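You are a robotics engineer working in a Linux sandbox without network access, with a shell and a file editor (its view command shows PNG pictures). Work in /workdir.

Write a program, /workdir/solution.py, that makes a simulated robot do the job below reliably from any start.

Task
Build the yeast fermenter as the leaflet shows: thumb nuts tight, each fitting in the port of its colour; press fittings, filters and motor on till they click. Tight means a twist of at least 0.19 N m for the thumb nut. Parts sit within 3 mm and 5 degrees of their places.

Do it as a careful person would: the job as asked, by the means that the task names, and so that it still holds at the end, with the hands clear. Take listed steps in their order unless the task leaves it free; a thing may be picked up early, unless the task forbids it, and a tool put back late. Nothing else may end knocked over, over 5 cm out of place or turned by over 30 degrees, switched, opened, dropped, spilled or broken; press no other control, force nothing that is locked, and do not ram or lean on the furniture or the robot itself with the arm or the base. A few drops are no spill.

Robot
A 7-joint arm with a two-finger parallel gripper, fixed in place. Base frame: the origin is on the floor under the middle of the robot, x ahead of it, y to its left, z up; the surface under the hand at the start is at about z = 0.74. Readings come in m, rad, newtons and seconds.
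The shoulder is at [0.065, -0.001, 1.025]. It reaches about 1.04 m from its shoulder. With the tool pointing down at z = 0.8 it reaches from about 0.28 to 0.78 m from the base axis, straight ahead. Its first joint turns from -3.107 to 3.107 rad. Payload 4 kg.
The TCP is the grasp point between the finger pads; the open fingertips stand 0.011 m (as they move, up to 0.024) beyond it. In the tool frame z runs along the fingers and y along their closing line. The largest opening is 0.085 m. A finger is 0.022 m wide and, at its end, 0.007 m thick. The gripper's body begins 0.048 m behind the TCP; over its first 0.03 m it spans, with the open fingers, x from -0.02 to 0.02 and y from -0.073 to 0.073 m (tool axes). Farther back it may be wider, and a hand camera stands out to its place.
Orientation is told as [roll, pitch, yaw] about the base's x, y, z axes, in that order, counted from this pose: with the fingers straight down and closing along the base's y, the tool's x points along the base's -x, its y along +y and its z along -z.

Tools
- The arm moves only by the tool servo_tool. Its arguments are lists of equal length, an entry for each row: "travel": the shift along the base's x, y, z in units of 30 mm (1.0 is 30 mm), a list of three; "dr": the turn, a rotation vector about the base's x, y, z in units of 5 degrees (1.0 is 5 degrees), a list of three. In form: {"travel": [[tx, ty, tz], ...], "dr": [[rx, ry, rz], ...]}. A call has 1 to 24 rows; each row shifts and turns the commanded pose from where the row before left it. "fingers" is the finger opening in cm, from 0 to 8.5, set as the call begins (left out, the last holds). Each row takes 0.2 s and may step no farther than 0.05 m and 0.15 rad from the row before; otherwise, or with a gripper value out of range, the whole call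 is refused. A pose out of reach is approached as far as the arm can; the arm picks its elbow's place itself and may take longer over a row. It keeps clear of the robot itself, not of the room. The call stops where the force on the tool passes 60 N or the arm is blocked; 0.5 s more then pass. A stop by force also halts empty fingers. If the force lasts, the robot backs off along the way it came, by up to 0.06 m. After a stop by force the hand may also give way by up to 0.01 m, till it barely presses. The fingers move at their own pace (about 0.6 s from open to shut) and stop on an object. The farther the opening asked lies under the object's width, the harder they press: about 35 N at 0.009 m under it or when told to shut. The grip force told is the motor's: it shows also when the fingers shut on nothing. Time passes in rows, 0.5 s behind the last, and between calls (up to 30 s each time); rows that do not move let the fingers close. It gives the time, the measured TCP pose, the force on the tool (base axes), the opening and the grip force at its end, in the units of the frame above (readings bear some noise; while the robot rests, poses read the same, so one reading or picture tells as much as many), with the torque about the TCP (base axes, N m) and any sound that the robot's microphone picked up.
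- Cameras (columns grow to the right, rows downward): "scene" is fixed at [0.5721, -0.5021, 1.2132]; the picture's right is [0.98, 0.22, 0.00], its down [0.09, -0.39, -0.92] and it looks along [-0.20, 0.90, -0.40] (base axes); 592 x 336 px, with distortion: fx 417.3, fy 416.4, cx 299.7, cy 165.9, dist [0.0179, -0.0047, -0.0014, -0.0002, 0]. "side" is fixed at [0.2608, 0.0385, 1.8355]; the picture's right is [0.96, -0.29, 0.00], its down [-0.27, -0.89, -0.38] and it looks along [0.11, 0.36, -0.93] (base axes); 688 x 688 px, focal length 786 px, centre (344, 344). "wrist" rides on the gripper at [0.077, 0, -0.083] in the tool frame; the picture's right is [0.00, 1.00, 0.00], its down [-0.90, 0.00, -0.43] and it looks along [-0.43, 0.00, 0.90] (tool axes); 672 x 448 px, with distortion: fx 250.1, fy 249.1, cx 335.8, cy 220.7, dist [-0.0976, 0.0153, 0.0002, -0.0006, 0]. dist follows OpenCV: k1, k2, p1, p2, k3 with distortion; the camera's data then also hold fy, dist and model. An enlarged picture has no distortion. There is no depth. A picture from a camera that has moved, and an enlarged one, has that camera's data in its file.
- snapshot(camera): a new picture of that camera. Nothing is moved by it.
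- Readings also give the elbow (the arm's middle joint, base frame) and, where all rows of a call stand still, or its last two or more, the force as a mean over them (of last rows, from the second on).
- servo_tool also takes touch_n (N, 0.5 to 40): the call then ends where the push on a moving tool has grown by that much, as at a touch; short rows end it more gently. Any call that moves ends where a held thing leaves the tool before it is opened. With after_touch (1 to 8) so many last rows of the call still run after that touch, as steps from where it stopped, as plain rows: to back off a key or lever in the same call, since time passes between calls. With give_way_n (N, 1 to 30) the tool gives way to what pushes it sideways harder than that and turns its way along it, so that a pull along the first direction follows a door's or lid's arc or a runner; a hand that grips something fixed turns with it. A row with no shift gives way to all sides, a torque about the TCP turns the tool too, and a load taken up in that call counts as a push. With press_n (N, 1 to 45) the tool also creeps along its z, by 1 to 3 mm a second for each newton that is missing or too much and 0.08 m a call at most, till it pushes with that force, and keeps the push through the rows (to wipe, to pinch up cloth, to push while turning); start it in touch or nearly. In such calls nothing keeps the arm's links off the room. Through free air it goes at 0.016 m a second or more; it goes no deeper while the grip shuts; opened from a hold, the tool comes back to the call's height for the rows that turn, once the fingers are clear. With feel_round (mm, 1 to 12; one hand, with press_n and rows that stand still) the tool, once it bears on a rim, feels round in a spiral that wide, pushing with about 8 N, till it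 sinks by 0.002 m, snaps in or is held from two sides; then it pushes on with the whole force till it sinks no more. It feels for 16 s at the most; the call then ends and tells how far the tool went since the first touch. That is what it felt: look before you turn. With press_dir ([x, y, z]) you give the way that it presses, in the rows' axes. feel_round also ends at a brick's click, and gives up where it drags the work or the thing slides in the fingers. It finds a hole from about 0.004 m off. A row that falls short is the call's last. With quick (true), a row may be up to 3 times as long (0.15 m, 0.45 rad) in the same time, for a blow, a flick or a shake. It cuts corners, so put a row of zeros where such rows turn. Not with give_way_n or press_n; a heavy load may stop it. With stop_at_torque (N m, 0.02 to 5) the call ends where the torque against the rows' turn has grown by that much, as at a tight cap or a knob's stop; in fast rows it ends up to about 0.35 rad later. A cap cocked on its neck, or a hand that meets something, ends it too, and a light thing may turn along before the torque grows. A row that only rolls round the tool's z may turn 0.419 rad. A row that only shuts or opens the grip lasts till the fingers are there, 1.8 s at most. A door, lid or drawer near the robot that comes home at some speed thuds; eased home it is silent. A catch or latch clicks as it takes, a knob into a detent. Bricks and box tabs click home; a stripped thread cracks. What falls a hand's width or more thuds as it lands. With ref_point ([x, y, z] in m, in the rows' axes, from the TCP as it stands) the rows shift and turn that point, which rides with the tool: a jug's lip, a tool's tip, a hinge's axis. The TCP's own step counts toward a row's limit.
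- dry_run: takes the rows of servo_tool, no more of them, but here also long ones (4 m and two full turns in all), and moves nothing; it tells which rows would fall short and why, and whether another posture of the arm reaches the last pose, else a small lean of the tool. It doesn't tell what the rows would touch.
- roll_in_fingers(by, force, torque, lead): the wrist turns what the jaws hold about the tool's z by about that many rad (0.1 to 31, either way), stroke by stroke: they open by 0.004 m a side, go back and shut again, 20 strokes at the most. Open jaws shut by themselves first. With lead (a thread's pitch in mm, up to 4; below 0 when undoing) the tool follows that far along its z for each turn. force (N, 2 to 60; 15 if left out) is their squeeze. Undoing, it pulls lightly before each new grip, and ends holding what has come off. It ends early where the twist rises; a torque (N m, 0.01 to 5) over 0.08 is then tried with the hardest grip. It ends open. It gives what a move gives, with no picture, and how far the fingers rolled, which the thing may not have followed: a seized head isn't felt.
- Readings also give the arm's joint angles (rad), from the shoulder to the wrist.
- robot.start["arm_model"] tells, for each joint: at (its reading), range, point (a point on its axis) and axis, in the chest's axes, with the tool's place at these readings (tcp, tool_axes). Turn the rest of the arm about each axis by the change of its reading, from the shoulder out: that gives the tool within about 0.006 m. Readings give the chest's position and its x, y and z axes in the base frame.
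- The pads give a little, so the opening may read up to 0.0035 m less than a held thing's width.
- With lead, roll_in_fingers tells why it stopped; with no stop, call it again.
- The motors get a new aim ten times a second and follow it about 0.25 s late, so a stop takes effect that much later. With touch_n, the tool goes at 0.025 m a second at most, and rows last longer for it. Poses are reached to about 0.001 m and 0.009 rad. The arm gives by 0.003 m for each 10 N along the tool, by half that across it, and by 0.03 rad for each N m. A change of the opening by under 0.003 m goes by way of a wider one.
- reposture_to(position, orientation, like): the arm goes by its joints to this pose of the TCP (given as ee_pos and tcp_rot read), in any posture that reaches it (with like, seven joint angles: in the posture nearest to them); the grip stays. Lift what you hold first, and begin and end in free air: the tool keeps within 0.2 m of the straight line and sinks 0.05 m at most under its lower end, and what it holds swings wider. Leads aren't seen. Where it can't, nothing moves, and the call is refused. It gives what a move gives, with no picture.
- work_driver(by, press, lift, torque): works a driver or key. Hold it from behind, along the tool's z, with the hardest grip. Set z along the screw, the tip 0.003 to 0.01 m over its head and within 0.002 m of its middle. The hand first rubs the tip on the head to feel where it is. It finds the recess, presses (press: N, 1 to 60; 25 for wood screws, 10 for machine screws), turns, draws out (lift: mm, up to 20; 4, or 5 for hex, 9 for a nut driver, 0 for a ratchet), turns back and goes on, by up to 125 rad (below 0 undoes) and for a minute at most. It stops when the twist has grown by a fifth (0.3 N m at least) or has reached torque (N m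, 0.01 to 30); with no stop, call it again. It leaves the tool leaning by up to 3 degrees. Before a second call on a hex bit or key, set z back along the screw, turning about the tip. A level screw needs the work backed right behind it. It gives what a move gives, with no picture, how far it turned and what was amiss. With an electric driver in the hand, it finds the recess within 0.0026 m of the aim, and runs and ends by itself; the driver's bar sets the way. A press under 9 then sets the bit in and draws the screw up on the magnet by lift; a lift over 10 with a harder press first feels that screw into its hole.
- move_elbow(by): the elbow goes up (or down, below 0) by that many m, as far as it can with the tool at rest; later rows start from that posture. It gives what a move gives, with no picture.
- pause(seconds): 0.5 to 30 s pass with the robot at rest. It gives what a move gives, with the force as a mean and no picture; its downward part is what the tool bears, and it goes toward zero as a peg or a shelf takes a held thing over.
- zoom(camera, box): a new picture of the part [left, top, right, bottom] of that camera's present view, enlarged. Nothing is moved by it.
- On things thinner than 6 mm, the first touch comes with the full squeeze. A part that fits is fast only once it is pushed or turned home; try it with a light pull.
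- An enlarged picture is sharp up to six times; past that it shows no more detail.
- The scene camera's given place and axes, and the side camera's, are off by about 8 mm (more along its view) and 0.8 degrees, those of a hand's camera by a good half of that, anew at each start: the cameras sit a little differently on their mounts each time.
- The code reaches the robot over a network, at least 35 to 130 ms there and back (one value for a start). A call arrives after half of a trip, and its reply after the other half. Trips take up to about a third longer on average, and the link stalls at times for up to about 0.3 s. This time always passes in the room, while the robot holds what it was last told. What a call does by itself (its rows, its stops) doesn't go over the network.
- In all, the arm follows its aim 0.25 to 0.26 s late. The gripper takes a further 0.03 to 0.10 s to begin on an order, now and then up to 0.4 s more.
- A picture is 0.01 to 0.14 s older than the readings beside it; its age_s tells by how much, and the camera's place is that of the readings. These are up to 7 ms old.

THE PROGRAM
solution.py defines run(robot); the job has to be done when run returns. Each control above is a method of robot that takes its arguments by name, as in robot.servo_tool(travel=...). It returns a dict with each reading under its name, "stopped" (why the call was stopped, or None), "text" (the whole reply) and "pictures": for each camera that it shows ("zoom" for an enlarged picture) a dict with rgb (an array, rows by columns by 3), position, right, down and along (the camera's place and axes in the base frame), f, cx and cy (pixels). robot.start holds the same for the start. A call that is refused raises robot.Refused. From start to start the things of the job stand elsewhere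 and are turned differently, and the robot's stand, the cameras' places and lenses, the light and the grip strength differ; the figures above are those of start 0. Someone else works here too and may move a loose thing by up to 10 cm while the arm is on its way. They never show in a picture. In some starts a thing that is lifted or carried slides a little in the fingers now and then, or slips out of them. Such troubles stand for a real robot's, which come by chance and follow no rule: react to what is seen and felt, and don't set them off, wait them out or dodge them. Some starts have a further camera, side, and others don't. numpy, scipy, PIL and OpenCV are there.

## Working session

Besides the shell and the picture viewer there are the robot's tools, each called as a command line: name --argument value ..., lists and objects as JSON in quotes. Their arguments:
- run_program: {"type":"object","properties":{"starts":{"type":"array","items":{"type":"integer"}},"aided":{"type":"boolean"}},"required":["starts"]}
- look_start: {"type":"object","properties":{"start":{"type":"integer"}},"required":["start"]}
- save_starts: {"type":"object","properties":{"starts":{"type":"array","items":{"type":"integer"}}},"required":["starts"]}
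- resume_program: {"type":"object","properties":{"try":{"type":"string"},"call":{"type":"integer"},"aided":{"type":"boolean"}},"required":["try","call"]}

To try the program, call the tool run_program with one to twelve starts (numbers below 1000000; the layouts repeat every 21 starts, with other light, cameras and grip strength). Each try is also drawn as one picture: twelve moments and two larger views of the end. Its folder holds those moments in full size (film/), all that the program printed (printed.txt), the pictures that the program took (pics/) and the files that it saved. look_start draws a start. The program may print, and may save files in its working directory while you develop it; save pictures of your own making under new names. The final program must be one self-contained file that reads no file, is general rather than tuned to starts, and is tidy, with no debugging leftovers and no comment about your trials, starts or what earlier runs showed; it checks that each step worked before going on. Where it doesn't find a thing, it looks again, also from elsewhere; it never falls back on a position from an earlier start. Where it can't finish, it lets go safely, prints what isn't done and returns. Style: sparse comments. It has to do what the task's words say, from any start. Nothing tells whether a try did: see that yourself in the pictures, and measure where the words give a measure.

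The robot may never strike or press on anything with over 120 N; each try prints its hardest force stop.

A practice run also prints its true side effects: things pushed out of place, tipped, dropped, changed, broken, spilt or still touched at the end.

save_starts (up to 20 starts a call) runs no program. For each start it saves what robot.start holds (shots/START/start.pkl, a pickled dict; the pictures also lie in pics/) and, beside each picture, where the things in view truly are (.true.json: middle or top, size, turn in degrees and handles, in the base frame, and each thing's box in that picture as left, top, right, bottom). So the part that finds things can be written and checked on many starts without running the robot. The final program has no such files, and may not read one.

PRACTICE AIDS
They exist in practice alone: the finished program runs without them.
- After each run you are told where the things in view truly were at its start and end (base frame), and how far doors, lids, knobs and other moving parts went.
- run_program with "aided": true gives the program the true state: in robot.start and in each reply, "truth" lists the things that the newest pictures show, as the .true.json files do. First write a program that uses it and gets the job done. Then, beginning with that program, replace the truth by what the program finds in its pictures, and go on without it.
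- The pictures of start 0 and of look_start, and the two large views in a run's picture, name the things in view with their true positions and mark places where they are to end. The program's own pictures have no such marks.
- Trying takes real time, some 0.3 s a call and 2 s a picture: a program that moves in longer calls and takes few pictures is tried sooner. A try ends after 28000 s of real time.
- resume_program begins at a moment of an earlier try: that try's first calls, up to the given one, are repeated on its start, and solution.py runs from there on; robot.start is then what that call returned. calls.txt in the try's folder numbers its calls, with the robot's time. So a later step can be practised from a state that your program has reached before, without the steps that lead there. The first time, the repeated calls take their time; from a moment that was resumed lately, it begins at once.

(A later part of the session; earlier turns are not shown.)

```bash
cd /workdir; cat src/e_search.py; sed -n 1,300p src/f_job.py
```

```text
# ---------------------------------------------------------------- finding things

HUES = dict(red=(3, 11), orange=(24, 10), yellow=(47, 12), green=(132, 26), blue=(218, 22))
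BENCH_COLOUR = np.float32([86, 104, 88])


def ramp(value, low, high):
    return np.clip((value - low) / (high - low), 0, 1)


def greenness(rgb):
    return 1 - (rgb[..., 0] + rgb[..., 2]) / (2 * rgb[..., 1] + 1)


def white_balance(views):
    """Gains that bring the bench to its usual colour."""
    pixels = np.concatenate([view.rgb[::8, ::8].reshape(-1, 3) for view in views]).astype(np.float32)
    bench = pixels[(greenness(pixels) > 0.08) & (pixels[:, 1] > 45)]
    return BENCH_COLOUR / np.median(bench, 0) if len(bench) > 100 else np.ones(3, np.float32)


def likeness(rgb, colour):
    """From 0 to 1, how well balanced pixels match a named colour."""
    hue, saturation, value = cv2.split(cv2.cvtColor(rgb, cv2.COLOR_RGB2HSV))
    if colour == "black":
        return ramp(value, 85, 65)
    if colour == "bench":
        return ramp(greenness(rgb), 0.09, 0.13) * ramp(greenness(rgb), 0.34, 0.28) * ramp(value, 45, 60)
    if colour == "white":
        return ramp(value, 65, 95) * ramp(saturation, 0.28, 0.2) * ramp(greenness(rgb), 0.08, 0.05)
    middle, spread = HUES[colour]
    off = 180 - abs(abs(hue - middle) - 180)
    return ramp(off, spread + 4, spread - 2) * ramp(saturation, 0.27, 0.38) * ramp(value, 30, 45)


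def colour_matches(views, points, colour, gains):
    """The mean likeness at each point, over the views that show it."""
    shown = np.array([view.shows(points) for view in views])
    matches = [likeness(sample(smoothed(view), view.project(points)[None]) * gains, colour)[0] for view in views]
    return (shown * matches).sum(0) / np.maximum(shown.sum(0), 1)


def matched(image, kernel):
    return fftconvolve(image, kernel, "same")


class Look(NamedTuple):
    """What marks a standing thing from above: rims (radius, height), and a face (colour, inner, outer, height)."""
    rims: tuple
    face: tuple = ()


class Map:
    """Pictures laid flat on level planes over a square of the bench."""
    CELL, BLOCK = 1.25, 8

    def __init__(self, views, middle, reach, gains):
        self.views, self.gains = views, gains
        blocks = int(np.ceil(reach / self.CELL / self.BLOCK))
        steps = (np.arange(2 * blocks) - blocks + 0.5) * self.BLOCK * self.CELL
        self.points = np.stack(np.broadcast_arrays(middle[0] + steps, middle[1] + steps[:, None], 0.0), -1)
        self.corner = self.points[0, 0] - np.array([1, 1, 0]) * (self.BLOCK - 1) / 2 * self.CELL
        self.size = 2 * blocks * self.BLOCK

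    def layer(self, z, feature, depth):
        """The mean of a feature of the pictures, as they show the plane at this height."""
        total, count = np.zeros((depth, self.size, self.size), np.float32), np.full((self.size, self.size), 0.25, np.float32)
        points = self.points + z * UP
        for view in self.views:
            shown = view.shows(points).astype(np.uint8)
            x, y, w, h = cv2.boundingRect(shown)
            if min(w, h) < 2:
                continue
            pixels = cv2.resize(view.project(points[y:y + h, x:x + w]).astype(np.float32), (w * self.BLOCK, h * self.BLOCK))
            weight = cv2.resize(np.pad(np.float32(shown[y:y + h, x:x + w]), 1), None, fx=self.BLOCK, fy=self.BLOCK)
            weight = ramp(weight[self.BLOCK:-self.BLOCK, self.BLOCK:-self.BLOCK], 0.7, 1.0)
            flat = cv2.GaussianBlur(cv2.transform(np.float32(sample(view.rgb, pixels)), np.diag(self.gains)), (0, 0), 0.8)
            area = np.s_[..., y * self.BLOCK:(y + h) * self.BLOCK, x * self.BLOCK:(x + w) * self.BLOCK]
            total[area] += weight * np.array(cv2.split(feature(flat)))
            count[area] += weight
        return total / count

    def colour(self, z, colour):
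        return self.layer(z, lambda flat: likeness(flat, colour), 1)[0]

    def point(self, cell, z):
        return self.corner + [cell[0] * self.CELL, cell[1] * self.CELL, z]

    def around(self, radius):
        steps = np.arange(-int(radius / self.CELL), int(radius / self.CELL) + 1, dtype=np.float32) * self.CELL
        return np.hypot(steps, steps[:, None]), np.arctan2(steps[:, None], steps)

    @lru_cache(maxsize=2)
    def scores(self, look, z, blur):
        score = 0.0
        for height in {height for _, height in look.rims}:
            directions = self.layer(z + height, lambda flat: edge_directions(flat, 2.0), 2)
            radii = [radius for radius, level in look.rims if level == height]
            out, angle = self.around(max(radii) + 3 * blur)
            bands = [np.exp(-0.5 * ((out - radius) / blur) ** 2) for radius in radii]
            band = sum(band / band.sum() for band in bands) / len(look.rims)
            score += matched(directions[0], band * np.cos(2 * angle)) + matched(directions[1], band * np.sin(2 * angle))
        if look.face:
            colour, inner, outer, height = look.face
            out = self.around(outer)[0]
            face = np.float32((out >= inner) & (out <= outer))
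            score *= matched(self.colour(z + height, colour), face / face.sum())
        return score

    @cached_property
    def bare(self):
        return np.uint8(cv2.blur(self.colour(BENCH, "bench"), (5, 5)) > 0.6)

    @cached_property
    def bench(self):
        cells = cv2.findNonZero(cv2.morphologyEx(self.bare, cv2.MORPH_OPEN, np.ones((15, 15), np.uint8)))
        return np.ones_like(self.bare) if cells is None else cv2.fillConvexPoly(0 * self.bare, cv2.convexHull(cells), 1)

    def peaks(self, score, least, apart, count, z=BENCH):
        score, found = np.float32(score * self.bench), []
        while len(found) < count and score.max() > least:
            cell = cv2.minMaxLoc(score)[3]
            found.append(self.point(cell, z))
            cv2.circle(score, cell, int(apart / self.CELL), -1, -1)
        return found

    def candidates(self, look, z, taken, blur):
        """The likeliest places for a thing standing at this height, away from the taken (point, radius) spots."""
        score = self.scores(look, z, blur) * self.bench
        for point, radius in taken:
            cv2.circle(score, np.round((point - self.corner)[:2] / self.CELL).astype(int), int(radius / self.CELL), -1, -1)
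        return self.peaks(score, max(0.06, 0.45 * score.max()), max(8, look.rims[0][0] / 2), 6, z)

    def changes(self, earlier):
        """Where something lies that an earlier map of the same square does not show."""
        now, then = (cv2.merge(list(chart.layer(BENCH + 8, lambda flat: flat, 3))) for chart in (self, earlier))
        near = np.ones((3, 3), np.uint8)
        change = (np.maximum(now - cv2.dilate(then, near), cv2.erode(then, near) - now) / (now + then + 20)).max(-1)
        return ramp(change, 0.04, 0.1) * (1 - likeness(now, "bench")) * (np.minimum(now, then).max(-1) > 5) * self.bench

    def newcomers(self, earlier, model):
        """The places where a change could be this model."""
        disc = np.exp(-(self.around(0.7 * model.size)[0] / (0.5 * model.size)) ** 4)
        area = matched(self.changes(earlier), disc) * self.CELL ** 2
        return self.peaks(area, 4 * model.size, 0.35 * model.size + 12, 40)

    def card(self, base):
        """Capsules over the leaflet, which leans back from the front edge of the largest pale patch behind the base."""
        pale = cv2.blur(self.colour(BENCH, "white"), (17, 17)) > 0.5
        patches = cv2.findContours(pale.astype(np.uint8), cv2.RETR_EXTERNAL, cv2.CHAIN_APPROX_SIMPLE)[0]
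        middles = [base.inv()(self.point(patch[:, 0].mean(0), BENCH)) for patch in patches]
        patches = [patch for patch, (x, y, _) in zip(patches, middles) if y > 140 and x < 0.4 * y]
        if not patches:
            return []
        hull = cv2.approxPolyDP(cv2.convexHull(max(patches, key=cv2.contourArea)), 8, True)[:, 0]
        corners = np.array([self.point(cell, 0.0) for cell in hull])
        a, b = max(zip(corners, np.roll(corners, -1, 0)), key=lambda edge: (edge[1] - edge[0]) @ base.R[:, 0])
        back = np.cross(UP, unit(b - a))
        return [(*(a + d * back)[:2], *(b + d * back)[:2], 10, BENCH + min(2.1 * (d + 10), 290)) for d in range(8, 170, 18)]


# ---------------------------------------------------------------- the parts

BLOCK_TOP, RACK_TOP = 32.0, 122.0
FLOOR = Model(solid((200, -200), (200, 0)))


class Part:
    """A loose part. The fingertips reach down to `floor` on it and close across `width`, `off` from its axis.

    It rests at one of the heights `rests` over the bench, in a stand whose top is at `stand`.
    Its shape repeats after a turn by `period`, or is round. Loose on the bench it leans by one of `leans` degrees.
    """

    def __init__(self, name, model, look, width, floor, pad=10.0, off=0.0, play=12.0, period=0.0,
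                 rests=(0.0,), stand=0.0, trust=0.55, leans=(0, 90)):
        self.name, self.model, self.look, self.period, self.trust = name, model, look, period, trust
        self.width, self.floor, self.pad, self.off, self.opening = width, floor, pad, off, width + play
        self.rests, self.stand, self.leans = rests, stand, np.radians(leans)
        self.pose, self.sunk, self.placed = None, 0.0, False

    def sunk_at(self, point):
        return max(BENCH + self.stand - point[2], 0.0) if point[2] > BENCH + 2 else 0.0

    def rest(self, pose):
        self.pose, self.sunk, self.placed = pose, self.sunk_at(pose.p), False

    def grip(self, yaw, tilt, side=1):
        R = hand_axes(yaw, tilt)
        height = self.floor + self.pad * np.cos(tilt) + 11 * abs(np.sin(tilt))
        point = self.pose([0, 0, height]) + side * self.off * R[:, 1]
        return Pose(point - (fingertips(self.width) - self.pad) * R[:, 2], R)

    @property
    def above_tips(self):
        return self.model.height - self.floor

    def hiding(self, pose, sunk):
        return [(FLOOR, pose.raised(sunk - 0.5))] if sunk else []

    def bounds(self, pose, margin, sunk=0.0):
        around = np.arange(16) * np.pi / 8
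        heights = np.linspace(sunk - margin / 2, self.model.height + margin / 2, 4)
        return pose(polar(self.model.radius + margin, around, heights[:, None]).reshape(-1, 3))


def kit():
    """The parts, in the order in which they are best told apart."""
    def probe(colour, model):
        return Part(colour + " probe", model, Look(((9.1, 134),), (colour, 0, 8, 134)), 18, 106, 12,
                    rests=(22,), stand=RACK_TOP, leans=(88,))

    def air_filter(colour):
        return Part(colour + " filter", FILTER, Look(((15, 28.7),), (colour, 6, 13, 30)), 30, 11,
                    rests=(8, 0), leans=(0, 27, 90, 139))

    def impeller(name):
        return Part(name, IMPELLER, Look(((17.5, 8), (8.6, 14), (4.5, 14)), ("white", 10, 16, 8)), 48, 2.5, 6,
                    play=14, period=np.pi / 3, rests=(8, 0))

    def nut(name):
        return Part(name, NUT, Look(((12.7, 16.5), (3.2, 16.5)), ("black", 0, 11, 16.5)), 25.5, 4, 7,
                    play=16, trust=0.45, leans=(0, 52, 90, 180))

    parts = [
        Part("base", BASE, Look(((90, 21), (60.5, 22), (55.3, 22)), ("white", 65, 85, 22)), 0, 0, period=2 * np.pi, trust=0.45),
        Part("head plate", PLATE, Look(((66, 8), (15, 28)), ("white", 52, 64, 8)), 30, 12, 9, play=9,
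             period=2 * np.pi, leans=(0,)),
        Part("gasket", GASKET, Look(((64.7, 12), (55.5, 12)), ("red", 57, 63, 12)), 9.5, 6.5, 3, 60, 18,
             trust=0.3, leans=(0,)),
        Part("cage", CAGE, Look(((54.5, 95.5), (51.5, 95.5), (54.5, 15.5))), 3, 86, 5, 53, 18, np.pi / 2, trust=0.45),
        Part("glass", GLASS, Look(((60, 120), (60, 0))), 4, 95, 12, 58, 16, trust=0.3),
        Part("motor", MOTOR, Look(((20, 73), (5.8, 81)), ("black", 8, 17, 75)), 40, 48, 13, trust=0.45),
        probe("yellow", THIN_PROBE), probe("green", PROBE), probe("red", PROBE),
        Part("sparger", SPARGER, Look(((9.1, 144),), ("blue", 5, 8, 144)), 18, 116, 12,
             rests=(12,), stand=RACK_TOP, leans=(88,)),
        air_filter("orange"), air_filter("blue"), impeller("lower impeller"), impeller("upper impeller"),
        Part("plug", PLUG, Look(((9.3, 42),), ("white", 0, 8, 42)), 18, 25,
             rests=(10, 0), stand=BLOCK_TOP, leans=(0, 90, 180)),
        Part("spacer", SPACER, Look(((8, 28), (4.5, 28)), ("white", 5, 7.5, 28)), 16, 5, play=16, rests=(8, 0)),
        Part("condenser", CONDENSER, Look(((11, 73), (4, 81))), 22, 46, 12, rests=(10,), stand=BLOCK_TOP),
        Part("shaft", SHAFT, Look(((7, 34), (4, 131))), 8, 105, 15, play=22, rests=(4,), stand=BLOCK_TOP, leans=(92,)),
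        nut("nut 1"), nut("nut 2"), nut("nut 3")]
    return {part.name: part for part in parts}


def capsule(a, b, radius, top):
    return (a[0], a[1], b[0], b[1], radius, top)


def rack_under(parts):
    points = [part.pose.p for part in parts if part.pose and part.sunk]
    if len(points) < 2:
        return []
    a, b = max(((a, b) for a in points for b in points), key=lambda ends: gap(*ends))
    return [capsule(a - 22 * unit(b - a), b + 22 * unit(b - a), 18, BENCH + RACK_TOP)]


def block_under(parts):
    """The parts are given in the order of the block's holes."""
    holes = {hole: part.pose.p for hole, part in enumerate(parts) if part.pose and part.sunk}
    if len(holes) < 2:
        return []
    pitch, first = np.polyfit(list(holes), list(holes.values()), 1)
    return [capsule(first - 0.2 * pitch, first + 2.2 * pitch, 27, BENCH + BLOCK_TOP)]


# ---------------------------------------------------------------- looking and moving

class Bench:
    """Knows where the things are, and moves the hand among them."""

    def __init__(self, robot):
        self.arm = Arm(robot)
        self.parts = kit()
        self.base, self.glass, self.plate = (self.parts[name] for name in ("base", "glass", "head plate"))
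        self.stands, self.gains = [], None
        self.held, self.in_hand = None, None

    def obstacles(self, but=None):
        found = list(self.stands)
        for part in self.parts.values():
            if part.pose and part not in (but, self.held) and not (part.placed and part.off):
                found += [capsule(part.pose(at), part.pose(at), r, part.pose(at)[2] + z) for at, r, z in part.model.posts]
        return found

    def travel(self, goal, opening=None):
        body = hand_cloud(max(self.arm.opening, opening or 0))[::2]
        if self.held:
            body = np.concatenate([body, self.held.bounds(self.in_hand, 0)])
        # Loose things are passed at a height that also clears them if they have been moved.
        loose = [capsule(part.pose.p, part.pose.p, part.model.radius + 100, part.pose.p[2] + part.model.height)
                 for part in self.parts.values() if part.pose and not (part.placed or part.sunk or part in (self.held, self.base))]
        self.arm.travel(goal, body, self.obstacles() + loose, bool(self.held), opening=opening)

    def choose(self, candidates, opening, but=None, lift=30.0):
        """The best of (hand pose, extra cost) by reach, room around the hand and wrist angle."""
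        cloud, obstacles, best, least = hand_cloud(opening), self.obstacles(but), None, np.inf
        for hand, cost in candidates:
            roll = abs(wrist_roll(hand))
            margin = min(reach_margin(hand), reach_margin(hand.raised(lift)))
            cost += 0.6 * max(15 - margin, 0) + 5 * roll + 60 * max(roll - 2.1, 0)
            if margin < 0 or roll > 2.75 or cost > least:
                continue
            points = hand(cloud)
            room = min(clearance(points, obstacles), 20 if points[:, 2].min() > BENCH + 1 else 0)
            cost += 1.2 * (20 - room) + 25 * max(4 - room, 0)
            if room > 0.5 and cost < least:
                best, least = hand, cost
        if best is None:
            raise Trouble("there is no way to reach it")
        return best

    def camera_at(self, azimuth, radius, height, tilt):
        R = hand_axes(azimuth + np.pi, np.radians(tilt))
        return Pose(SHOULDER * [1, 1, 0] + polar(radius, azimuth, BENCH + height) - R @ CAMERA.p, R)

    def scan(self, *place):
        """Pictures of all that shows ahead of the fingers."""
        self.travel(self.camera_at(*place), None if self.held else 85)
        return [self.arm.view((across, 0.29), 0.5) for across in (0.29, 0.71)]

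    def survey(self, shift=0.0):
        middle = bearing(self.base.pose.p - SHOULDER) + shift
        far = [(middle + np.radians(side), 500, 400, 27) for side in (-39, -13, 13, 39)]
        near = [(middle + np.radians(side), 430, 390, 0) for side in (42, 14, -14, -42)]
        return [view for place in far + near for view in self.scan(*place)]

    def facing(self, part, views, pose):
        """The pose, turned about the part's own axis as suits the views."""
        if part is self.plate:
            yaws = np.radians(np.arange(0, 360, 4))
            rims = polar(8.5, np.arange(6) * np.pi / 3)
            matches = [colour_matches(views, pose(np.concatenate([(PORTS[colour] + rims) @ turn(-yaw) for yaw in yaws])),
                                      colour, self.gains) for colour in HUES]
            return pose @ Pose(R=turn(yaws[np.sum(matches, 0).reshape(len(yaws), -1).sum(1).argmax()]))
        changes = grid((2, 2), (2, 2), None, None, None, (0.1, 0.033))
        sectors = np.arange(0, part.period - 0.01, np.pi / 15)
        scores = [Freedom(pose @ Pose(R=turn(yaw)), np.zeros(6), pose.R).scores(views, part.model, changes, 1.2) for yaw in sectors]
        _, best = max(((s.max(), yaw + changes[s.argmax(), 5]) for s, yaw in zip(scores, sectors)), default=(0, 0))
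        return pose @ Pose(R=turn(best))

    def tint(self, part, views, pose):
        """How well the part's face has its colour."""
        if not part.look.face:
            return 1.0
        colour, inner, outer, z = part.look.face
        points = pose(polar(0.25 * inner + 0.75 * outer, np.arange(16) * np.pi / 8, z - 3 * np.sin(pose.lean)))
        shown = np.any([view.shows(points) for view in views], 0)
        return colour_matches(views, points, colour, self.gains)[shown].mean() if shown.any() else 0.5

    def merit(self, part, views, pose, share):
        """Above 1 where the part is surely there."""
        return share * (0.4 + 0.6 * self.tint(part, views, pose)) / part.trust

    def examine(self, part, views, point, slack):
        """The merit and pose of the part, standing about at the point."""
        sunk = part.sunk_at(point)
        views = best_views(views, part.bounds(Pose(point), 0, sunk), 1 if slack > 5 else 3)
        if not views:
            return 0.0, None
        pose = self.facing(part, views, Pose(point))
        freedom = Freedom(pose, [slack, slack, slack if slack > 5 else 0.3, 0, 0, 0.1 if part.period else 0])
        changes = grid((slack, slack / 4), (slack, slack / 4), None, None, None, (0.06, 0.03) if part.period else None)
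        pose, share = fit(views, part.model, freedom, changes, slack / 5, part.hiding(pose, sunk), 1)
        return self.merit(part, views, pose, share), Pose([*pose.p[:2], point[2]], pose.R)

    def identify(self, part, view, point, reach):
        """The likeliest (merit, pose) of a part that has come to rest in any way near the point."""
        model, found = part.model, []
        step = np.clip(model.size / 30, 1.5, 3.5)
        for lean in part.leans:
            lying, trials = np.sin(lean) > 0.1, []
            changes = grid((reach, step), (reach, step), None, None, None, (0.13, 1.5 * step / model.size) if lying else None)
            for yaw in np.arange(24 if lying else 1) * np.pi / 12:
                pose = model.resting(point, turn(yaw) @ spin([0, lean, 0]))
                freedom = Freedom(pose, np.zeros(6), pivot=pose(model.middle))
                scores = freedom.scores([view], model, changes, step / 2)
                trials.append((scores.max(), freedom.at(changes[scores.argmax()])))
            for _, pose in sorted(trials, key=lambda trial: -trial[0])[:4]:
                freedom = Freedom(self.facing(part, [view], pose), [3, 3, 4, 0.05, 0.05, 0.1], pivot=pose(model.middle))
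                pose, share = fit([view], model, freedom, grid((3, 1), (3, 1), (6, 6), None, None, (0.06, 0.02)), 0.8, tries=1)
                found.append((self.merit(part, [view], pose, share), pose))
        return sorted(found, key=lambda entry: -entry[0])[:4]

    def find(self, part, chart, slack=3.0):
        """Looks for the part all over the map; tells if it is there."""
        taken = [(other.pose.p, other.model.radius * (0.8 if other is self.plate else 1) + 0.5 * part.model.radius)
                 for other in self.parts.values() if other.pose and other is not part and other is not self.held]
        points = (point for z in part.rests for point in chart.candidates(part.look, BENCH + z, taken, slack / 3))
        best, most = None, 0.8
        for point in points:
            merit, pose = self.examine(part, chart.views, point, slack)
            if merit > most:
                best, most = pose, merit
            if most > 1.2:
                break
        if best:
            part.rest(best)
        return bool(best)

    def find_base(self):
        start = bearing(self.arm.hand.p - SHOULDER)
        self.arm.reposture([self.camera_at(start + side, radius, 490, 8) for side in (0, 0.2, -0.2) for radius in (500, 540)])
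        for side in np.radians([0, 40, -40, 80, -80]):
            views = self.scan(start + side, 500, 490, 8)
            self.gains = white_balance(views)
            if self.find(self.base, Map(views, polar(500, start + side), 560, self.gains), 8.0):
                return
        raise Trouble("the base is nowhere to be seen")

    def calibrate(self):
        """Finds the camera's true place on the hand by looking at the head plate from all round."""
        pose, views = self.plate.pose, []
        for roll, x, y, z in ((0, 0, 0, 110), (1.6, 0, 0, 110), (0.8, 0, 170, 205), (-0.8, 0, -170, 205),
                              (-1.6, 0, 0, 110), (0, -60, 0, 205)):
            R = hand_axes(bearing(pose.p - SHOULDER) + np.pi + roll)
            self.travel(Pose(pose.p + R @ [x, y, 0] + z * UP, R), 40)
            views.append(self.arm.view_of(self.plate.bounds(pose, 15)))
        mount, pose, share = calibrate(views, PLATE, pose, self.arm.mount)
        if share > 0.65:
            self.arm.mount = mount
            self.plate.rest(Pose([*pose.p[:2], BENCH], pose.R))
        return share > 0.65

    def chart(self, views):
        for view in views:
            view.mount(self.arm.mount)
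        self.gains = white_balance(views)
        return Map(views, self.base.pose.p + polar(20, bearing(self.base.pose.p - SHOULDER)), 600, self.gains)

    def take_stock(self):
        self.find_base()
        for shift in (0.0, 0.2, -0.2):
            views = self.survey(shift)
            if self.find(self.plate, self.chart(views), 8.0) and self.calibrate():
                break
        else:
            raise Trouble("the head plate could not be measured")
        for shift in (0.2, -0.2, None):
            chart = self.chart(views)
            for part in self.parts.values():
                if part.pose is None or part is self.base:
                    self.find(part, chart)
            missing = [name for name, part in self.parts.items() if part.pose is None]
            if not missing or shift is None:
                break
            views = self.survey(shift)
        rack = [self.parts[name] for name in ("red probe", "green probe", "yellow probe", "sparger")]
        block = [self.parts[name] for name in ("shaft", "condenser", "plug")]
        self.stands = rack_under(rack) + block_under(block)
        self.measure_base()
        self.stands += chart.card(self.base.pose)

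    def measure_base(self):
        base, views = self.base, []
        for roll in (-1.3, 0.0, 1.3):
            R = hand_axes(bearing(base.pose.p - SHOULDER) + np.pi + roll)
            self.travel(Pose(base.pose.p + R @ [-10, 0, 0] + 215 * UP, R), 85)
            views.append(self.arm.view_of(base.bounds(base.pose, 6)))
        changes = grid((4, 1), (4, 1), None, None, None, (0.06, 0.03))
```

```bash
cd /workdir; sed -n 300,600p src/f_job.py; cat dev/hooks.py dev/build.py dev/exp5.py dev/exp8.py dev/exp11.py dev/drops.py dev/ed.py
```

```text
        changes = grid((4, 1), (4, 1), None, None, None, (0.06, 0.03))
        turns = [Freedom(base.pose @ Pose(R=turn(yaw)), [3, 3, 0.3, 0, 0, 0.05]) for yaw in np.radians([0, 115, -115, 130, -130])]
        pose, share = max((fit(views, BASE, freedom, changes, tries=1) for freedom in turns), key=lambda found: found[1])
        if share < base.trust:
            raise Trouble("the base could not be measured")
        base.pose = Pose([*pose.p[:2], BENCH], pose.R)

    def measure(self, part, reach=9.0, rise=0.0):
        """The pose of a standing part that is near where it is thought to be, or None."""
        view = self.arm.view_of(part.bounds(part.pose, max(reach, rise) + 3, part.sunk))
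        spread, hiding = [reach, reach, rise, 0, 0, 0.2 if part.period else 0], part.hiding(part.pose, part.sunk)
        changes = grid((reach, 1), (reach, 1), (rise, 1), None, None, (0.06, 0.03) if part.period else None)
        pose, share = fit([view], part.model, Freedom(part.pose, spread), changes, hiding=hiding)
        if part.model.lines:
            pose = self.facing(part, [view], pose)
            pose, share = fit([view], part.model, Freedom(pose, spread), hiding=hiding)
        return pose if self.merit(part, [view], pose, share) > 0.9 else None

    def search(self, part):
        """Finds a part that is not where it was: first near there, then all over the bench."""
        if part.pose:
            azimuth, radius = bearing(part.pose.p - SHOULDER), gap(part.pose.p, SHOULDER)
            ahead = np.clip(radius - 130, 400, 560)
            tilt = np.clip(np.degrees(np.arctan2(radius - ahead, 360)) + 6, -6, 36)
            views = [view for side in (-0.25, 0.25) for view in self.scan(azimuth + side, ahead, 370, tilt)]
            if self.find(part, Map(views, part.pose.p, 150 + part.model.radius, self.gains)):
                return
        for shift in (0.0, 0.2):
            if self.find(part, self.chart(self.survey(shift))):
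                return
        raise Trouble(f"the {part.name} is nowhere to be seen")


# ---------------------------------------------------------------- the job

STACK_TOP, NUT_SEAT, NUT_TORQUE = 164.5, 153.5, 0.26
ROUND_ABOUT = np.concatenate([np.zeros((2, 3)), polar(1.2, np.radians([0, 120, 240])), polar(2.0, np.radians([60, 180, 300]))])


class Job(Bench):
    def plan_grip(self, part, tilts=(0, 5, -5, 10, -10, 18, -18, 26, 34, 42)):
        yaws = np.arange(24) * np.pi / 12
        if part.model is IMPELLER:
            yaws = part.pose.yaw + np.pi / 2 + np.arange(6) * np.pi / 3
        elif part.model is PLATE:
            yaws = part.pose.yaw + np.arange(6) * np.pi / 3
        elif part.model is CAGE:
            yaws = part.pose.yaw + np.add.outer(np.arange(4) * np.pi / 2, np.radians([28, 45, 62])).ravel()
        candidates = [(part.grip(yaw, tilt, side), (200 if part.model is NUT else 80) * abs(tilt))
                      for tilt in np.radians(tilts) for yaw in yaws for side in ((1, -1) if part.off else (1,))]
        return self.choose(candidates, part.opening, part, max(part.sunk + 12, part.above_tips + 30))

    def reach_for(self, part):
        """Brings the open fingers round the part."""
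        for _ in range(4):
            if part.pose is None:
                self.search(part)
            self.travel(self.plan_grip(part).raised(part.above_tips + 30), part.opening)
            pose = self.measure(part)
            if pose:
                break
            self.search(part)
        else:
            raise Trouble(f"the {part.name} could not be measured")
        part.pose = pose
        self.enclose(part, self.plan_grip(part))

    def enclose(self, part, grip):
        self.travel(grip.raised(part.above_tips + 4), part.opening)
        if self.arm.descend(part.above_tips + 4, 8):
            raise Trouble(f"the fingers met something on their way to the {part.name}")

    def holding(self):
        width = self.held.width
        return max(width - 5.0, 0.7) < self.arm.opening < width + 2.5

    def check_hold(self):
        if not self.holding():
            raise Trouble(f"the {self.held.name} has left the fingers")

    def pick(self, part):
        arm = self.arm
        self.reach_for(part)
        arm.fingers(0)
        self.held, self.in_hand = part, arm.hand.inv() @ part.pose
        self.in_hand.p[1] = np.sign(self.in_hand.p[1]) * part.off
        if not self.holding():
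            self.held = None
            arm.fingers(part.opening)
            raise Trouble(f"the fingers missed the {part.name}")
        if arm.line(arm.aim.raised(part.sunk + 15), step=20):
            raise Trouble(f"the {part.name} could not be lifted")
        self.check_hold()

    @property
    def carried(self):
        return self.arm.hand @ self.in_hand

    def measure_held(self):
        self.check_hold()
        part, view = self.held, self.arm.view_of(self.held.bounds(self.carried, 9))
        pose, closing = view.hand @ self.in_hand, view.hand.R[:, 1]
        axes = np.column_stack([np.cross(closing, UP), closing, UP])
        pivot = view.hand([0, 0, fingertips(part.width) - part.pad])
        freedom = Freedom(pose, [0.5, 0.4, 4, 0.03 if part.off else 0.004, 0.03, 0.1 if part.period or part.off else 0], axes, pivot)
        changes = grid((2, 1), None, (10, 1), None, (0.1, 0.02), (0.3, 0.02) if part is self.plate else None)
        found, share = fit([view], part.model, freedom, changes)
        if share < 0.7 * part.trust:
            raise Trouble(f"the {part.name} is not in the fingers as it should be")
        self.in_hand = view.hand.inv() @ found

    def hand_for(self, pose):
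        return pose @ self.in_hand.inv()

    def bring(self, seat, clear, stop=0.0):
        """Holds the part `clear` over its seat; gives the seat, turned as suits the hand."""
        part = self.held
        step = part.period if part.model in (PLATE, CAGE) else np.pi / 12
        seats = [seat @ Pose([0, 0, stop], turn(yaw)) for yaw in np.arange(0, 2 * np.pi - 0.01, step)]
        hand = self.choose([(self.hand_for(s), 0) for s in seats], part.opening, lift=clear - stop)
        seat = (hand @ self.in_hand).raised(-stop)
        self.travel(self.hand_for(seat.raised(clear)))
        self.measure_held()
        return seat if part.period else Pose(seat.p, seat.R @ turn(wrap(self.carried.yaw - seat.yaw)))

    def height_over(self, seat):
        return self.carried.p[2] - seat.p[2]

    def insert(self, seat, gate, to, arrived):
        """Lowers the part toward `to`, through a narrow place at `gate`; both are heights over the seat.

        Where the part is stopped before it has arrived, it is measured anew and tried a little to the side.
        """
        part, arm = self.held, self.arm
        arm.heard = ""
        for offset in ROUND_ABOUT:
            arm.settle_at(self.hand_for(seat.shifted(offset).raised(gate + 2.5)), 0.7 if part.off or part.model in (PLATE, MOTOR) else 1.2)
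            self.check_hold()
            arm.descend(self.height_over(seat) - to, 5 if part.off else 10)
            self.check_hold()
            if arrived():
                return
            arm.line(arm.aim.raised(gate + 8 - self.height_over(seat)), step=20, rest=3)
            self.measure_held()
        raise Trouble(f"the {part.name} does not go down")

    def let_go(self, seat, sunk=0.0):
        part = self.held
        self.arm.fingers(part.opening)
        self.held, part.pose, part.sunk, part.placed = None, seat, sunk, True
        self.arm.line(self.arm.aim.raised(part.above_tips + 30), step=25, rest=3)

    def check_seated(self, part):
        pose = self.measure(part, 3.0, 7.0)
        if pose is None:
            raise Trouble(f"the {part.name} is not seen in its place")
        if pose.p[2] - part.pose.p[2] > 4.5:
            part.pose = pose
            raise Trouble(f"the {part.name} sits too high")

    def stack(self, part, guide, height, gate, stop):
        """Sets the part over the guide's middle; the fingers can follow it down to `stop` over its seat."""
        seat = Pose([*self.parts[guide].pose.p[:2], BENCH + height], self.base.pose.R)
        seat = self.bring(seat, max(gate, 30) + 14 if part.model is SHAFT else STACK_TOP + 14 - height, stop)
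        self.insert(seat, gate, stop or -4, lambda: self.height_over(seat) < stop + 4)
        self.let_go(seat)
        self.check_seated(part)
        if part.model in (GLASS, CAGE):
            self.glass.pose = self.measure(self.glass, 3.0) or self.glass.pose

    def resists_pull(self):
        return self.arm.follow([self.arm.aim.raised(k / 2) for k in range(1, 13)], touch_n=3)

    def start_nut(self, part, stud):
        seat = self.bring(self.base.pose @ Pose(stud + NUT_SEAT * UP), 22)
        self.insert(seat, 8, 0, self.resists_pull)
        self.let_go(seat.raised(5.5))
        self.check_seated(part)

    def screw(self, part, by):
        """Turns a nut down its stud; gives how far it went before it came tight, or None."""
        arm, rolled = self.arm, 0.0
        self.enclose(part, self.plan_grip(part, (0,)))
        tight = False
        while rolled < by - 1 and not tight:
            reply = arm.call("roll_in_fingers", by=min(by - rolled, 31.0), force=15, torque=NUT_TORQUE, lead=1.0)
            arm.aim = arm.hand
            rolled += max(abs(reply["fingers rolled"]), 0.2)
            tight = "torque asked" in (reply["stopped"] or "")
        self.held = part
        self.let_go(Pose([*part.pose.p[:2], max(part.pose.p[2] - rolled / (2 * np.pi), BENCH + NUT_SEAT)]))
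        self.check_seated(part)
        return rolled if tight else None

    def tighten_nuts(self):
        """Runs all nuts down, then tightens them in turn till none moves any more."""
        nuts, firm = [part for part in self.parts.values() if part.model is NUT], 0
        for nut in nuts[::-1]:
            self.screw(nut, 28)
        for nut in nuts * 4:
            rolled = self.screw(nut, 15)
            firm = 0 if rolled is None else firm + 1 if rolled < 1.5 else 1
            if firm == 3:
                return
        raise Trouble("the nuts do not come tight")

    def press_on(self, part, seat, gate, sunk):
        arm = self.arm
        seat = self.bring(seat, gate + 14)
        self.insert(seat, gate, -4, lambda: "snap" in arm.heard or self.height_over(seat) < 6)
        for force in (12, 20, 26):
            if "snap" not in arm.heard:
                arm.follow([arm.aim] * 4, press_n=force, press_dir=[0, 0, -1])
        if "snap" not in arm.heard:
            raise Trouble(f"the {part.name} does not click")
        self.let_go(seat, sunk)
        self.check_seated(part)

    def recover(self, part):
        """Draws the hand back after a step that failed."""
        arm = self.arm
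        if self.held and not self.holding():
            self.held = None
        arm.line(arm.aim.raised(50), step=20)

    def install(self, name, step, *where):
        part = self.parts[name]
        for attempts_left in range(4, -1, -1):
            try:
                if self.held is not part:
                    self.pick(part)
                return step(part, *where)
            except Trouble:
                if not attempts_left:
                    raise
                self.recover(part)

    def measure_plate(self):
        plate, views = self.plate, []
        for roll in (-0.9, 0.9):
            R = hand_axes(bearing(plate.pose.p - SHOULDER) + np.pi + roll)
            self.travel(Pose(plate.pose.p + 100 * UP, R), 60)
            views.append(self.arm.view_of(plate.bounds(plate.pose, 6)))
        nuts = [(part.model, part.pose) for part in self.parts.values() if part.model is NUT]
        pose, share = fit(views, PLATE, Freedom(plate.pose, [1, 1, 1, 0.01, 0.01, 0.02]), hiding=nuts)
        if share > plate.trust:
            plate.pose = pose

    def fitting(self, name, colour, stem):
        self.install(name, self.press_on, self.plate.pose @ Pose(PORTS[colour] - stem * UP), stem, stem)

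    def filter_on(self, name, fitting):
        below = self.parts[fitting]
        self.install(name, self.press_on, below.pose @ Pose((below.model.height - 10) * UP), 10, 0)

    def steps(self):
        yield "finding the parts", self.take_stock
        for name, *where in (("shaft", "base", 29.5, 28, 0), ("lower impeller", "base", 63.5, 101, 38),
                             ("spacer", "base", 77.5, 87, 23), ("upper impeller", "base", 105.5, 59, 0),
                             ("glass", "base", 22.3, 8, 0), ("cage", "glass", 30, 112, 28),
                             ("gasket", "glass", 133.3, 9, 0), ("head plate", "base", 145, 19.5, 0)):
            yield name, partial(self.install, name, self.stack, *where)
        for number, stud in enumerate(STUDS, 1):
            yield f"nut {number}", partial(self.install, f"nut {number}", self.start_nut, stud)
        yield "tightening the nuts", self.tighten_nuts
        yield "measuring the head plate", self.measure_plate
        for name, colour, stem in (("yellow probe", "yellow", 100), ("green probe", "green", 100), ("red probe", "red", 100),
                                   ("plug", "white", 22), ("condenser", "orange", 22), ("sparger", "blue", 110)):
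            yield name, partial(self.fitting, name, colour, stem)
        for name, fitting in (("orange filter", "condenser"), ("blue filter", "sparger")):
            yield name, partial(self.filter_on, name, fitting)
        yield "motor", lambda: self.install("motor", self.press_on, self.plate.pose @ Pose(15.2 * UP), 14, 0)


def run(robot):
    job = Job(robot)
    steps = list(job.steps())
    for done, (_, step) in enumerate(steps):
        try:
            step()
        except Trouble as trouble:
            print(f"Stopped: {trouble}. Not done: {', '.join(name for name, _ in steps[done:])}.")
            break
    else:
        print("The fermenter is built.")




# ---- dev hooks
import pickle, time, re, os, traceback
np.set_printoptions(precision=2, suppress=True, linewidth=200)
COUNT = [0]
FITS = []
T0 = time.time()
TRUTH = {}
JOB = [None]
LOG = open('log.txt', 'w', buffering=1)
def log(*a): print(*a, file=LOG)


class Spy:
    def __init__(self, robot):
        self._r = robot; self.start = robot.start; self.Refused = robot.Refused

    def __getattr__(self, name):
        def f(**k):
            try: r = getattr(self._r, name)(**k)
            except self.Refused as e:
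                COUNT[0] += 1; log(f'  #{COUNT[0]} REFUSED {name} {e}'); raise
            COUNT[0] += 1
            if r.get('truth') is not None: TRUTH[COUNT[0]] = r['truth']
            if name not in ('zoom', 'snapshot'):
                known = ('time_s','ee_pos','tcp_rot','force','mean force','ft_torque','grip_width','finger_force','joint angles','elbow','joints allow','chest')
                extra = [l for l in r['text'].split('\n') if l and not l.startswith(known)]
                o = {a: (round(b, 2) if isinstance(b, float) else b) for a, b in k.items() if a not in ('travel', 'dr', 'position', 'orientation', 'like') and b is not None}
                log(f"  #{COUNT[0]} t={r['time_s']:.0f}/{time.time()-T0:.0f} {name[:5]}{len(k.get('travel',[]))} {o or ''} p={np.round(np.array(r['ee_pos'])*1000,1).tolist()} F={r.get('mean force',r['force'])} T={r['ft_torque']} w={r['grip_width']*1000:.1f}/{r['finger_force']:.0f} j3,7={r['joint angles'][2]:.1f},{r['joint angles'][6]:.1f}", (r['stopped'] or '')[:90], [e[:300] for e in extra if not e.startswith('stopped in row')] or '')
            return r
        return f


def overlay(v, model, pose, hiding=()):
    im = (255*(v.rgb/255.)**0.8).astype(np.uint8)[...,::-1].copy(); P, T = v.outline(model, pose, hiding)
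    if len(P):
        sc = v.scale(pose(P.mean(0))); px, n, w = v.snap(pose(P), T@pose.R.T, max(1.2, 0.3*sc)); uv = v.project(pose(P))
        ok = (abs(((uv-px)*n).sum(1)) < 0.9*max(1, 0.3*sc)) & (w > 0.4)
        for u, o in zip(uv, ok): cv2.circle(im, tuple(np.round(u*16).astype(int)), 12, (255,255,0) if o else (255,0,255), -1, cv2.LINE_AA, 4)
    return im


def mname(model):
    return next((k for k, v in globals().items() if v is model and k.isupper()), 'X')


_fit, _vinit = fit, View.__init__
def _vi(self, picture, hand, mount, opening):
    _vinit(self, picture, hand, mount, opening); self.call = COUNT[0]
    with open('views.pkl', 'ab') as f:
        pickle.dump((COUNT[0], {k: (cv2.imencode('.png', v)[1] if k == 'rgb' else v) for k, v in picture.items()}, hand.p, hand.R, opening, mount.p, mount.R), f)
View.__init__ = _vi
QUIET = [0]
TN = dict(SHAFT='shaft', IMPELLER='impeller', SPACER='spacer', GLASS='glass', CAGE='cage', GASKET='gasket', PLATE='plate', NUT='nut', PROBE='probe', THIN_PROBE='probe', SPARGER='sparger', CONDENSER='condenser', PLUG='plug', FILTER='filter', MOTOR='motor', BASE='base')


def true_off(model, pose, call):
    c = pose([0, 11.3 if model is PLATE else 0, model.height / 2])
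    ts = [t for t in TRUTH.get(call, []) if TN.get(mname(model), '?') in t['name']]
    if not ts: return ''
    t = min(ts, key=lambda t: np.linalg.norm(np.array(t['centre']) * 1000 - c))
    return f"err={c - np.array(t['centre']) * 1000} ttilt={t['tilt']}"


def fit(views, model, freedom, changes=None, blur=0.6, hiding=(), *a, **k):
    pose, share = _fit(views, model, freedom, changes, blur, hiding, *a, **k)
    if QUIET[0]: return pose, share
    P = lambda p: (p.p, p.R)
    who = traceback.extract_stack()[-2].name
    FITS.append(dict(model=mname(model), who=who, views=[(v.call, P(v.hand), P(v.camera), v.opening) for v in views], pose=P(pose), share=share,
                     start=P(freedom.pose), spread=freedom.spread, axes=freedom.axes, pivot=freedom.pivot, hiding=[(mname(m), P(p)) for m, p in hiding], truth=TRUTH.get(views[-1].call)))
    log(f'  fit@{views[-1].call} {who} {mname(model)} {share:.2f} at={pose.p} d={freedom.axes.T @ (pose.p - freedom.pose.p)} r={np.degrees(freedom.axes.T @ twist(pose.R @ freedom.pose.R.T))}', true_off(model, pose, views[-1].call))
    cv2.imwrite(f'fit_{views[-1].call:03d}_{mname(model)}.jpg', overlay(views[-1], model, pose, hiding))
    pickle.dump(FITS, open('fits.pkl', 'wb'))
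    return pose, share


def traced(cls, name, quiet=False, show=lambda self, a, r: r):
    old = getattr(cls, name)
    def new(self, *a, **k):
        QUIET[0] += quiet
        try: r = old(self, *a, **k)
        finally: QUIET[0] -= quiet
        log(f' {name}', *[x.name for x in a if isinstance(x, Part)], show(self, a, r))
        return r
    setattr(cls, name, new)
traced(Bench, 'find', True, lambda s, a, r: (r, a[0].pose and (a[0].pose.p, round(np.degrees(wrap(a[0].pose.yaw))))))
traced(Bench, 'examine', False, lambda s, a, r: f'{r[0]:.2f} {a[2]}')
traced(Bench, 'calibrate', True, lambda s, a, r: (r, (CAMERA.inv() @ s.arm.mount).p))
traced(Bench, 'choose', False, lambda s, a, r: f'roll={wrist_roll(r):.1f} tilt={180-np.degrees(r.lean):.0f} room={clearance(r(hand_cloud(a[1])), s.obstacles(a[2] if len(a) > 2 else None)):.1f} reach={reach_margin(r):.0f}')
traced(Job, 'insert', False, lambda s, a, r: f'{s.height_over(a[0]):.1f} miss={(s.carried.p - a[0].p)[:2]} lean={np.degrees(s.carried.lean):.1f}')
traced(Job, 'screw')
_tinit = Trouble.__init__
def _ti(self, *a): _tinit(self, *a); log('TROUBLE', *a); TROUBLES.append(f'#{COUNT[0]} {str(a[0])[:70]}')
Trouble.__init__ = _ti
TROUBLES = []


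def freeze(x):
    if isinstance(x, Pose): return ('POSE', x.p, x.R)
    if isinstance(x, dict): return {k: freeze(v) for k, v in x.items()}
    return x
def thaw(x):
    if isinstance(x, tuple) and len(x) == 3 and isinstance(x[0], str) and x[0] == 'POSE': return Pose(x[1], x[2])
    if isinstance(x, dict): return {k: thaw(v) for k, v in x.items()}
    return x


def checkpoint(job, tag):
    s = dict(count=COUNT[0], tag=tag, job={k: v for k, v in job.__dict__.items() if k not in ('arm', 'parts', 'held', 'base', 'plate', 'glass')}, held=job.held and job.held.name,
             parts={n: {k: v for k, v in p.__dict__.items() if k in ('pose', 'placed', 'sunk', 'home')} for n, p in job.parts.items()},
             arm={k: v for k, v in job.arm.__dict__.items() if k in ('aim', 'mount')}, reply={k: v for k, v in job.arm.reply.items() if k != 'pictures'})
    pickle.dump(freeze(s), open(f'ck_{COUNT[0]}.pkl', 'wb'))
    log(f'== {COUNT[0]} {tag}')


def restore(robot, path):
    s = thaw(pickle.load(open(path, 'rb')))
    robot.start = dict(s['reply'], pictures=pickle.load(open('/workdir/shots/0/start.pkl', 'rb'))['pictures'])
    job = Job(robot); job.__dict__.update(s['job']); job.arm.__dict__.update(s['arm']); COUNT[0] = s['count']
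    for n, p in s['parts'].items(): job.parts[n].__dict__.update(p)
    job.held = job.parts[s['held']] if s['held'] else None
    return job, s['tag']


def dev_run(robot, skip=(), until=None):
    pickle.dump(robot.start.get('truth'), open('truth.pkl', 'wb'))
    robot = Spy(robot)
    job, tag = restore(robot, RESUME) if RESUME else (Job(robot), None)
    name = None
    try:
        for name, step in job.steps():
            if tag and name != tag: continue
            tag = None
            if name.startswith(skip): continue
            checkpoint(job, name)
            step()
            if name == until: break
        end = 'END'
    except Trouble as e:
        end = f'GAVE UP at {name}'
    except Exception:
        log(traceback.format_exc()); end = f'CRASH at {name} ' + traceback.format_exc()[-200:]
    pickle.dump(TRUTH, open('truths.pkl', 'wb'))
    log(end); print(end, f'{time.time()-T0:.0f}s cpu {time.process_time():.0f}', TROUBLES[:5])
import sys,glob
# build.py final | build.py EXPFILE [RESUME_CK]
src=''.join(open(f).read() for f in sorted(glob.glob('/workdir/src/*.py')))
if sys.argv[1]!='final':
    src+=open('/workdir/dev/hooks.py').read()+f"RESUME = {repr(sys.argv[2]) if len(sys.argv)>2 else None}\n"+open(sys.argv[1]).read()
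open('/workdir/solution.py','w').write(src.rstrip()+'\n'); compile(src,'s','exec')
def run(robot):
    dev_run(robot, skip=('tight',))
def run(robot):
    dev_run(robot)
def run(robot):
    rng = np.random.default_rng(int(abs(robot.start['ee_pos'][0] * 1e4)))
    pickle.dump(robot.start.get('truth'), open('truth.pkl', 'wb'))
    job = Job(Spy(robot)); arm = job.arm
    job.take_stock(); checkpoint(job, 'stock')
    names = ['shaft', 'lower impeller', 'spacer', 'nut 1', 'nut 2', 'nut 3', 'plug', 'condenser', 'orange filter', 'blue filter',
             rng.choice(['red probe', 'yellow probe']), rng.choice(['green probe', 'sparger']), 'motor', 'gasket', 'cage']
    for name in names:
        part = job.parts[str(name)]
        try:
            home = part.pose.p.copy()
            job.pick(part)
            h = rng.choice([25, 70, 120, 170])
            f = rng.uniform(0.1, 0.6) if not part.sunk else rng.uniform(0.3, 0.6)
            p = home + (job.base.pose.p - home) * f
            if gap(p, job.base.pose.p) < 100 + part.model.radius: p = home + (job.base.pose.p - home) * 0.1
            tilt = rng.normal(0, 0.07, 3) * [1, 1, 0]
            goal = job.hand_for(Pose([*p[:2], BENCH + h], spin(tilt) @ job.carried.R))
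            body = np.concatenate([hand_cloud(85), part.bounds(job.in_hand, 0)])
            goal = goal.raised(max(rise_needed(goal(body), job.obstacles()) - 8, 0))
            job.travel(goal)
            at = job.carried.p
            arm.heard = ''
            arm.follow([arm.aim] * 8, part.opening + 8)
            job.held = None; part.pose = None
            arm.line(arm.aim.raised(60 if at[2] > 850 else 140), rest=4)
            arm.view()
            ts = [t for t in TRUTH.get(COUNT[0], []) if TN.get(mname(part.model), '?') in t['name']]
            t = min(ts, key=lambda t: gap(np.array(t['centre']) * 1000, at)) if ts else None
            log('DROP', name, f'h={at[2]-BENCH:.0f}', at[:2], t and (round(gap(np.array(t['centre']) * 1000, at)), t['centre'], t['tilt']), re.findall('heard.*', arm.heard))
            if t: part.pose = Pose([t['centre'][0] * 1000, t['centre'][1] * 1000, BENCH]) if part.model in (CAGE, GASKET) else None
        except Trouble:
            if job.held: arm.fingers(part.opening); job.held = None
            arm.line(arm.aim.raised(60))
    checkpoint(job, 'survey')
    job.survey()
    checkpoint(job, 'end')
    pickle.dump(TRUTH, open('truths.pkl', 'wb'))
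    print('done', TROUBLES[:4])
exec(open('/workdir/dev/refit.py').read())
def thaw(x):
    if isinstance(x, tuple) and len(x) == 3 and isinstance(x[0], str) and x[0] == 'POSE': return Pose(x[1], x[2])
    if isinstance(x, dict): return {k: thaw(v) for k, v in x.items()}
    return x
def scene(s):
    d=f'/workdir/runs/019_start{s}'; R=records(d)
    cks=sorted(glob.glob(d+'/ck_*.pkl'),key=lambda f:int(f.split('_')[-1][:-4])); ck=thaw(pickle.load(open(cks[0],'rb')))
    m=ck['arm']['mount']; first=[r for r in R if r[0]<=ck['count']][-25:-9]
    T=pickle.load(open(d+'/truths.pkl','rb')); tr={}
    for r in R[-16:]:
        for t in T.get(r[0],[]): tr[tuple(np.round(t['centre'],2))]=t
    b=Bench.__new__(Bench); b.parts=kit(); b.base,b.glass,b.plate=(b.parts[n] for n in ('base','glass','head plate')); b.held=None
    for n,p in ck['parts'].items(): b.parts[n].__dict__.update(p)
    b.stands=ck['job']['stands']; b.gains=ck['job']['gains']
    class A: mount=m
    b.arm=A
    return b,[mkview(r,m) for r in first],[mkview(r,m) for r in R[-16:]],list(tr.values())
def mosaic(ch,z=BENCH+5):
    return np.clip(ch.layer(z,lambda f:f,3).transpose(1,2,0)[::-1,:,::-1]*1.5,0,255).astype(np.uint8)
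def edit(p,*pairs):
    s=open('/workdir/'+p).read()
    for a,b in zip(pairs[::2],pairs[1::2]):
        assert s.count(a)==1,(s.count(a),a)
        s=s.replace(a,b)
    open('/workdir/'+p,'w').write(s)
```

```bash
cd /workdir; cat dev/L.sh dev/refit.py dev/tries.py; python3 dev/build.py dev/exp8.py; ls runs | tail -20; df -h /workdir | tail -1
```

```text
Runs 019_start{2,4,8,10}: dev/exp11.py = parts dropped on purpose (first survey = views 3..18, last 16 views = after survey). Drops <=70mm move <60mm; >=120mm may reach the floor (cage, nut, motor).
Gasket: inner fingertip hit the glass rim -> floor 6.5. Plate turns 7.5deg in fingers -> yaw grid in measure_held.
#!/bin/bash
# L.sh RUN FROM TO : log lines between two call numbers
awk -v a=$2 -v b=$3 '{ if (match($0,/#[0-9]+ /)) n=substr($0,RSTART+1,RLENGTH-2)+0; if (n>=a && n<=b) print }' /workdir/runs/$1/log.txt | grep -v "examine" | sed -e 's/stopped in row \([0-9]*\): the force on the tool changed by as much.*commanded pos/TOUCH\1/' -e 's/ t=[0-9]*\/[0-9]*//' -e "s/[{}']//g" -e 's/, /,/g' | cut -c1-${4:-190}
exec(open('/workdir/dev/data.py').read())
def load_fits(runs, model, who=None):
    out=[]
    for d in runs:
        F=[f for f in pickle.load(open(d+'/fits.pkl','rb')) if f['model']==model and (who is None or f['who'] in who)]
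        if not F: continue
        need={c for f in F for c,*_ in f['views']}
        R={r[0]:r for r in records(d) if r[0] in need}
        for f in F:
            f['V']=[mkview(R[c]) for c,*_ in f['views']]; f['run']=d.split('/')[-1]; out.append(f)
    return out
def hid(f): return [(globals()[m],Pose(*p)) for m,p in f['hiding']]
import sys,glob,re,collections
T=collections.defaultdict(list)
for d in sorted(glob.glob(f'/workdir/runs/{sys.argv[1]}*')):
    step=None
    for l in open(d+'/log.txt'):
        if l.startswith('=='): step=l.split(None,2)[2].strip(); T[step].append(0)
        if ' measure_held ' in l and 'fit@' in l: T[step][-1]+=1
for k,v in T.items(): print(f'{k:16s}',v)
012_start4
012_start6
012_start9
013_start2
014_start2
015_start2
016_start6
017_start6
018_start1
018_start11
018_start13
018_start14
018_start3
018_start5
018_start7
018_start9
019_start10
019_start2
019_start4
019_start8
/dev/vda        252G  2.2G   79G   3% /
```

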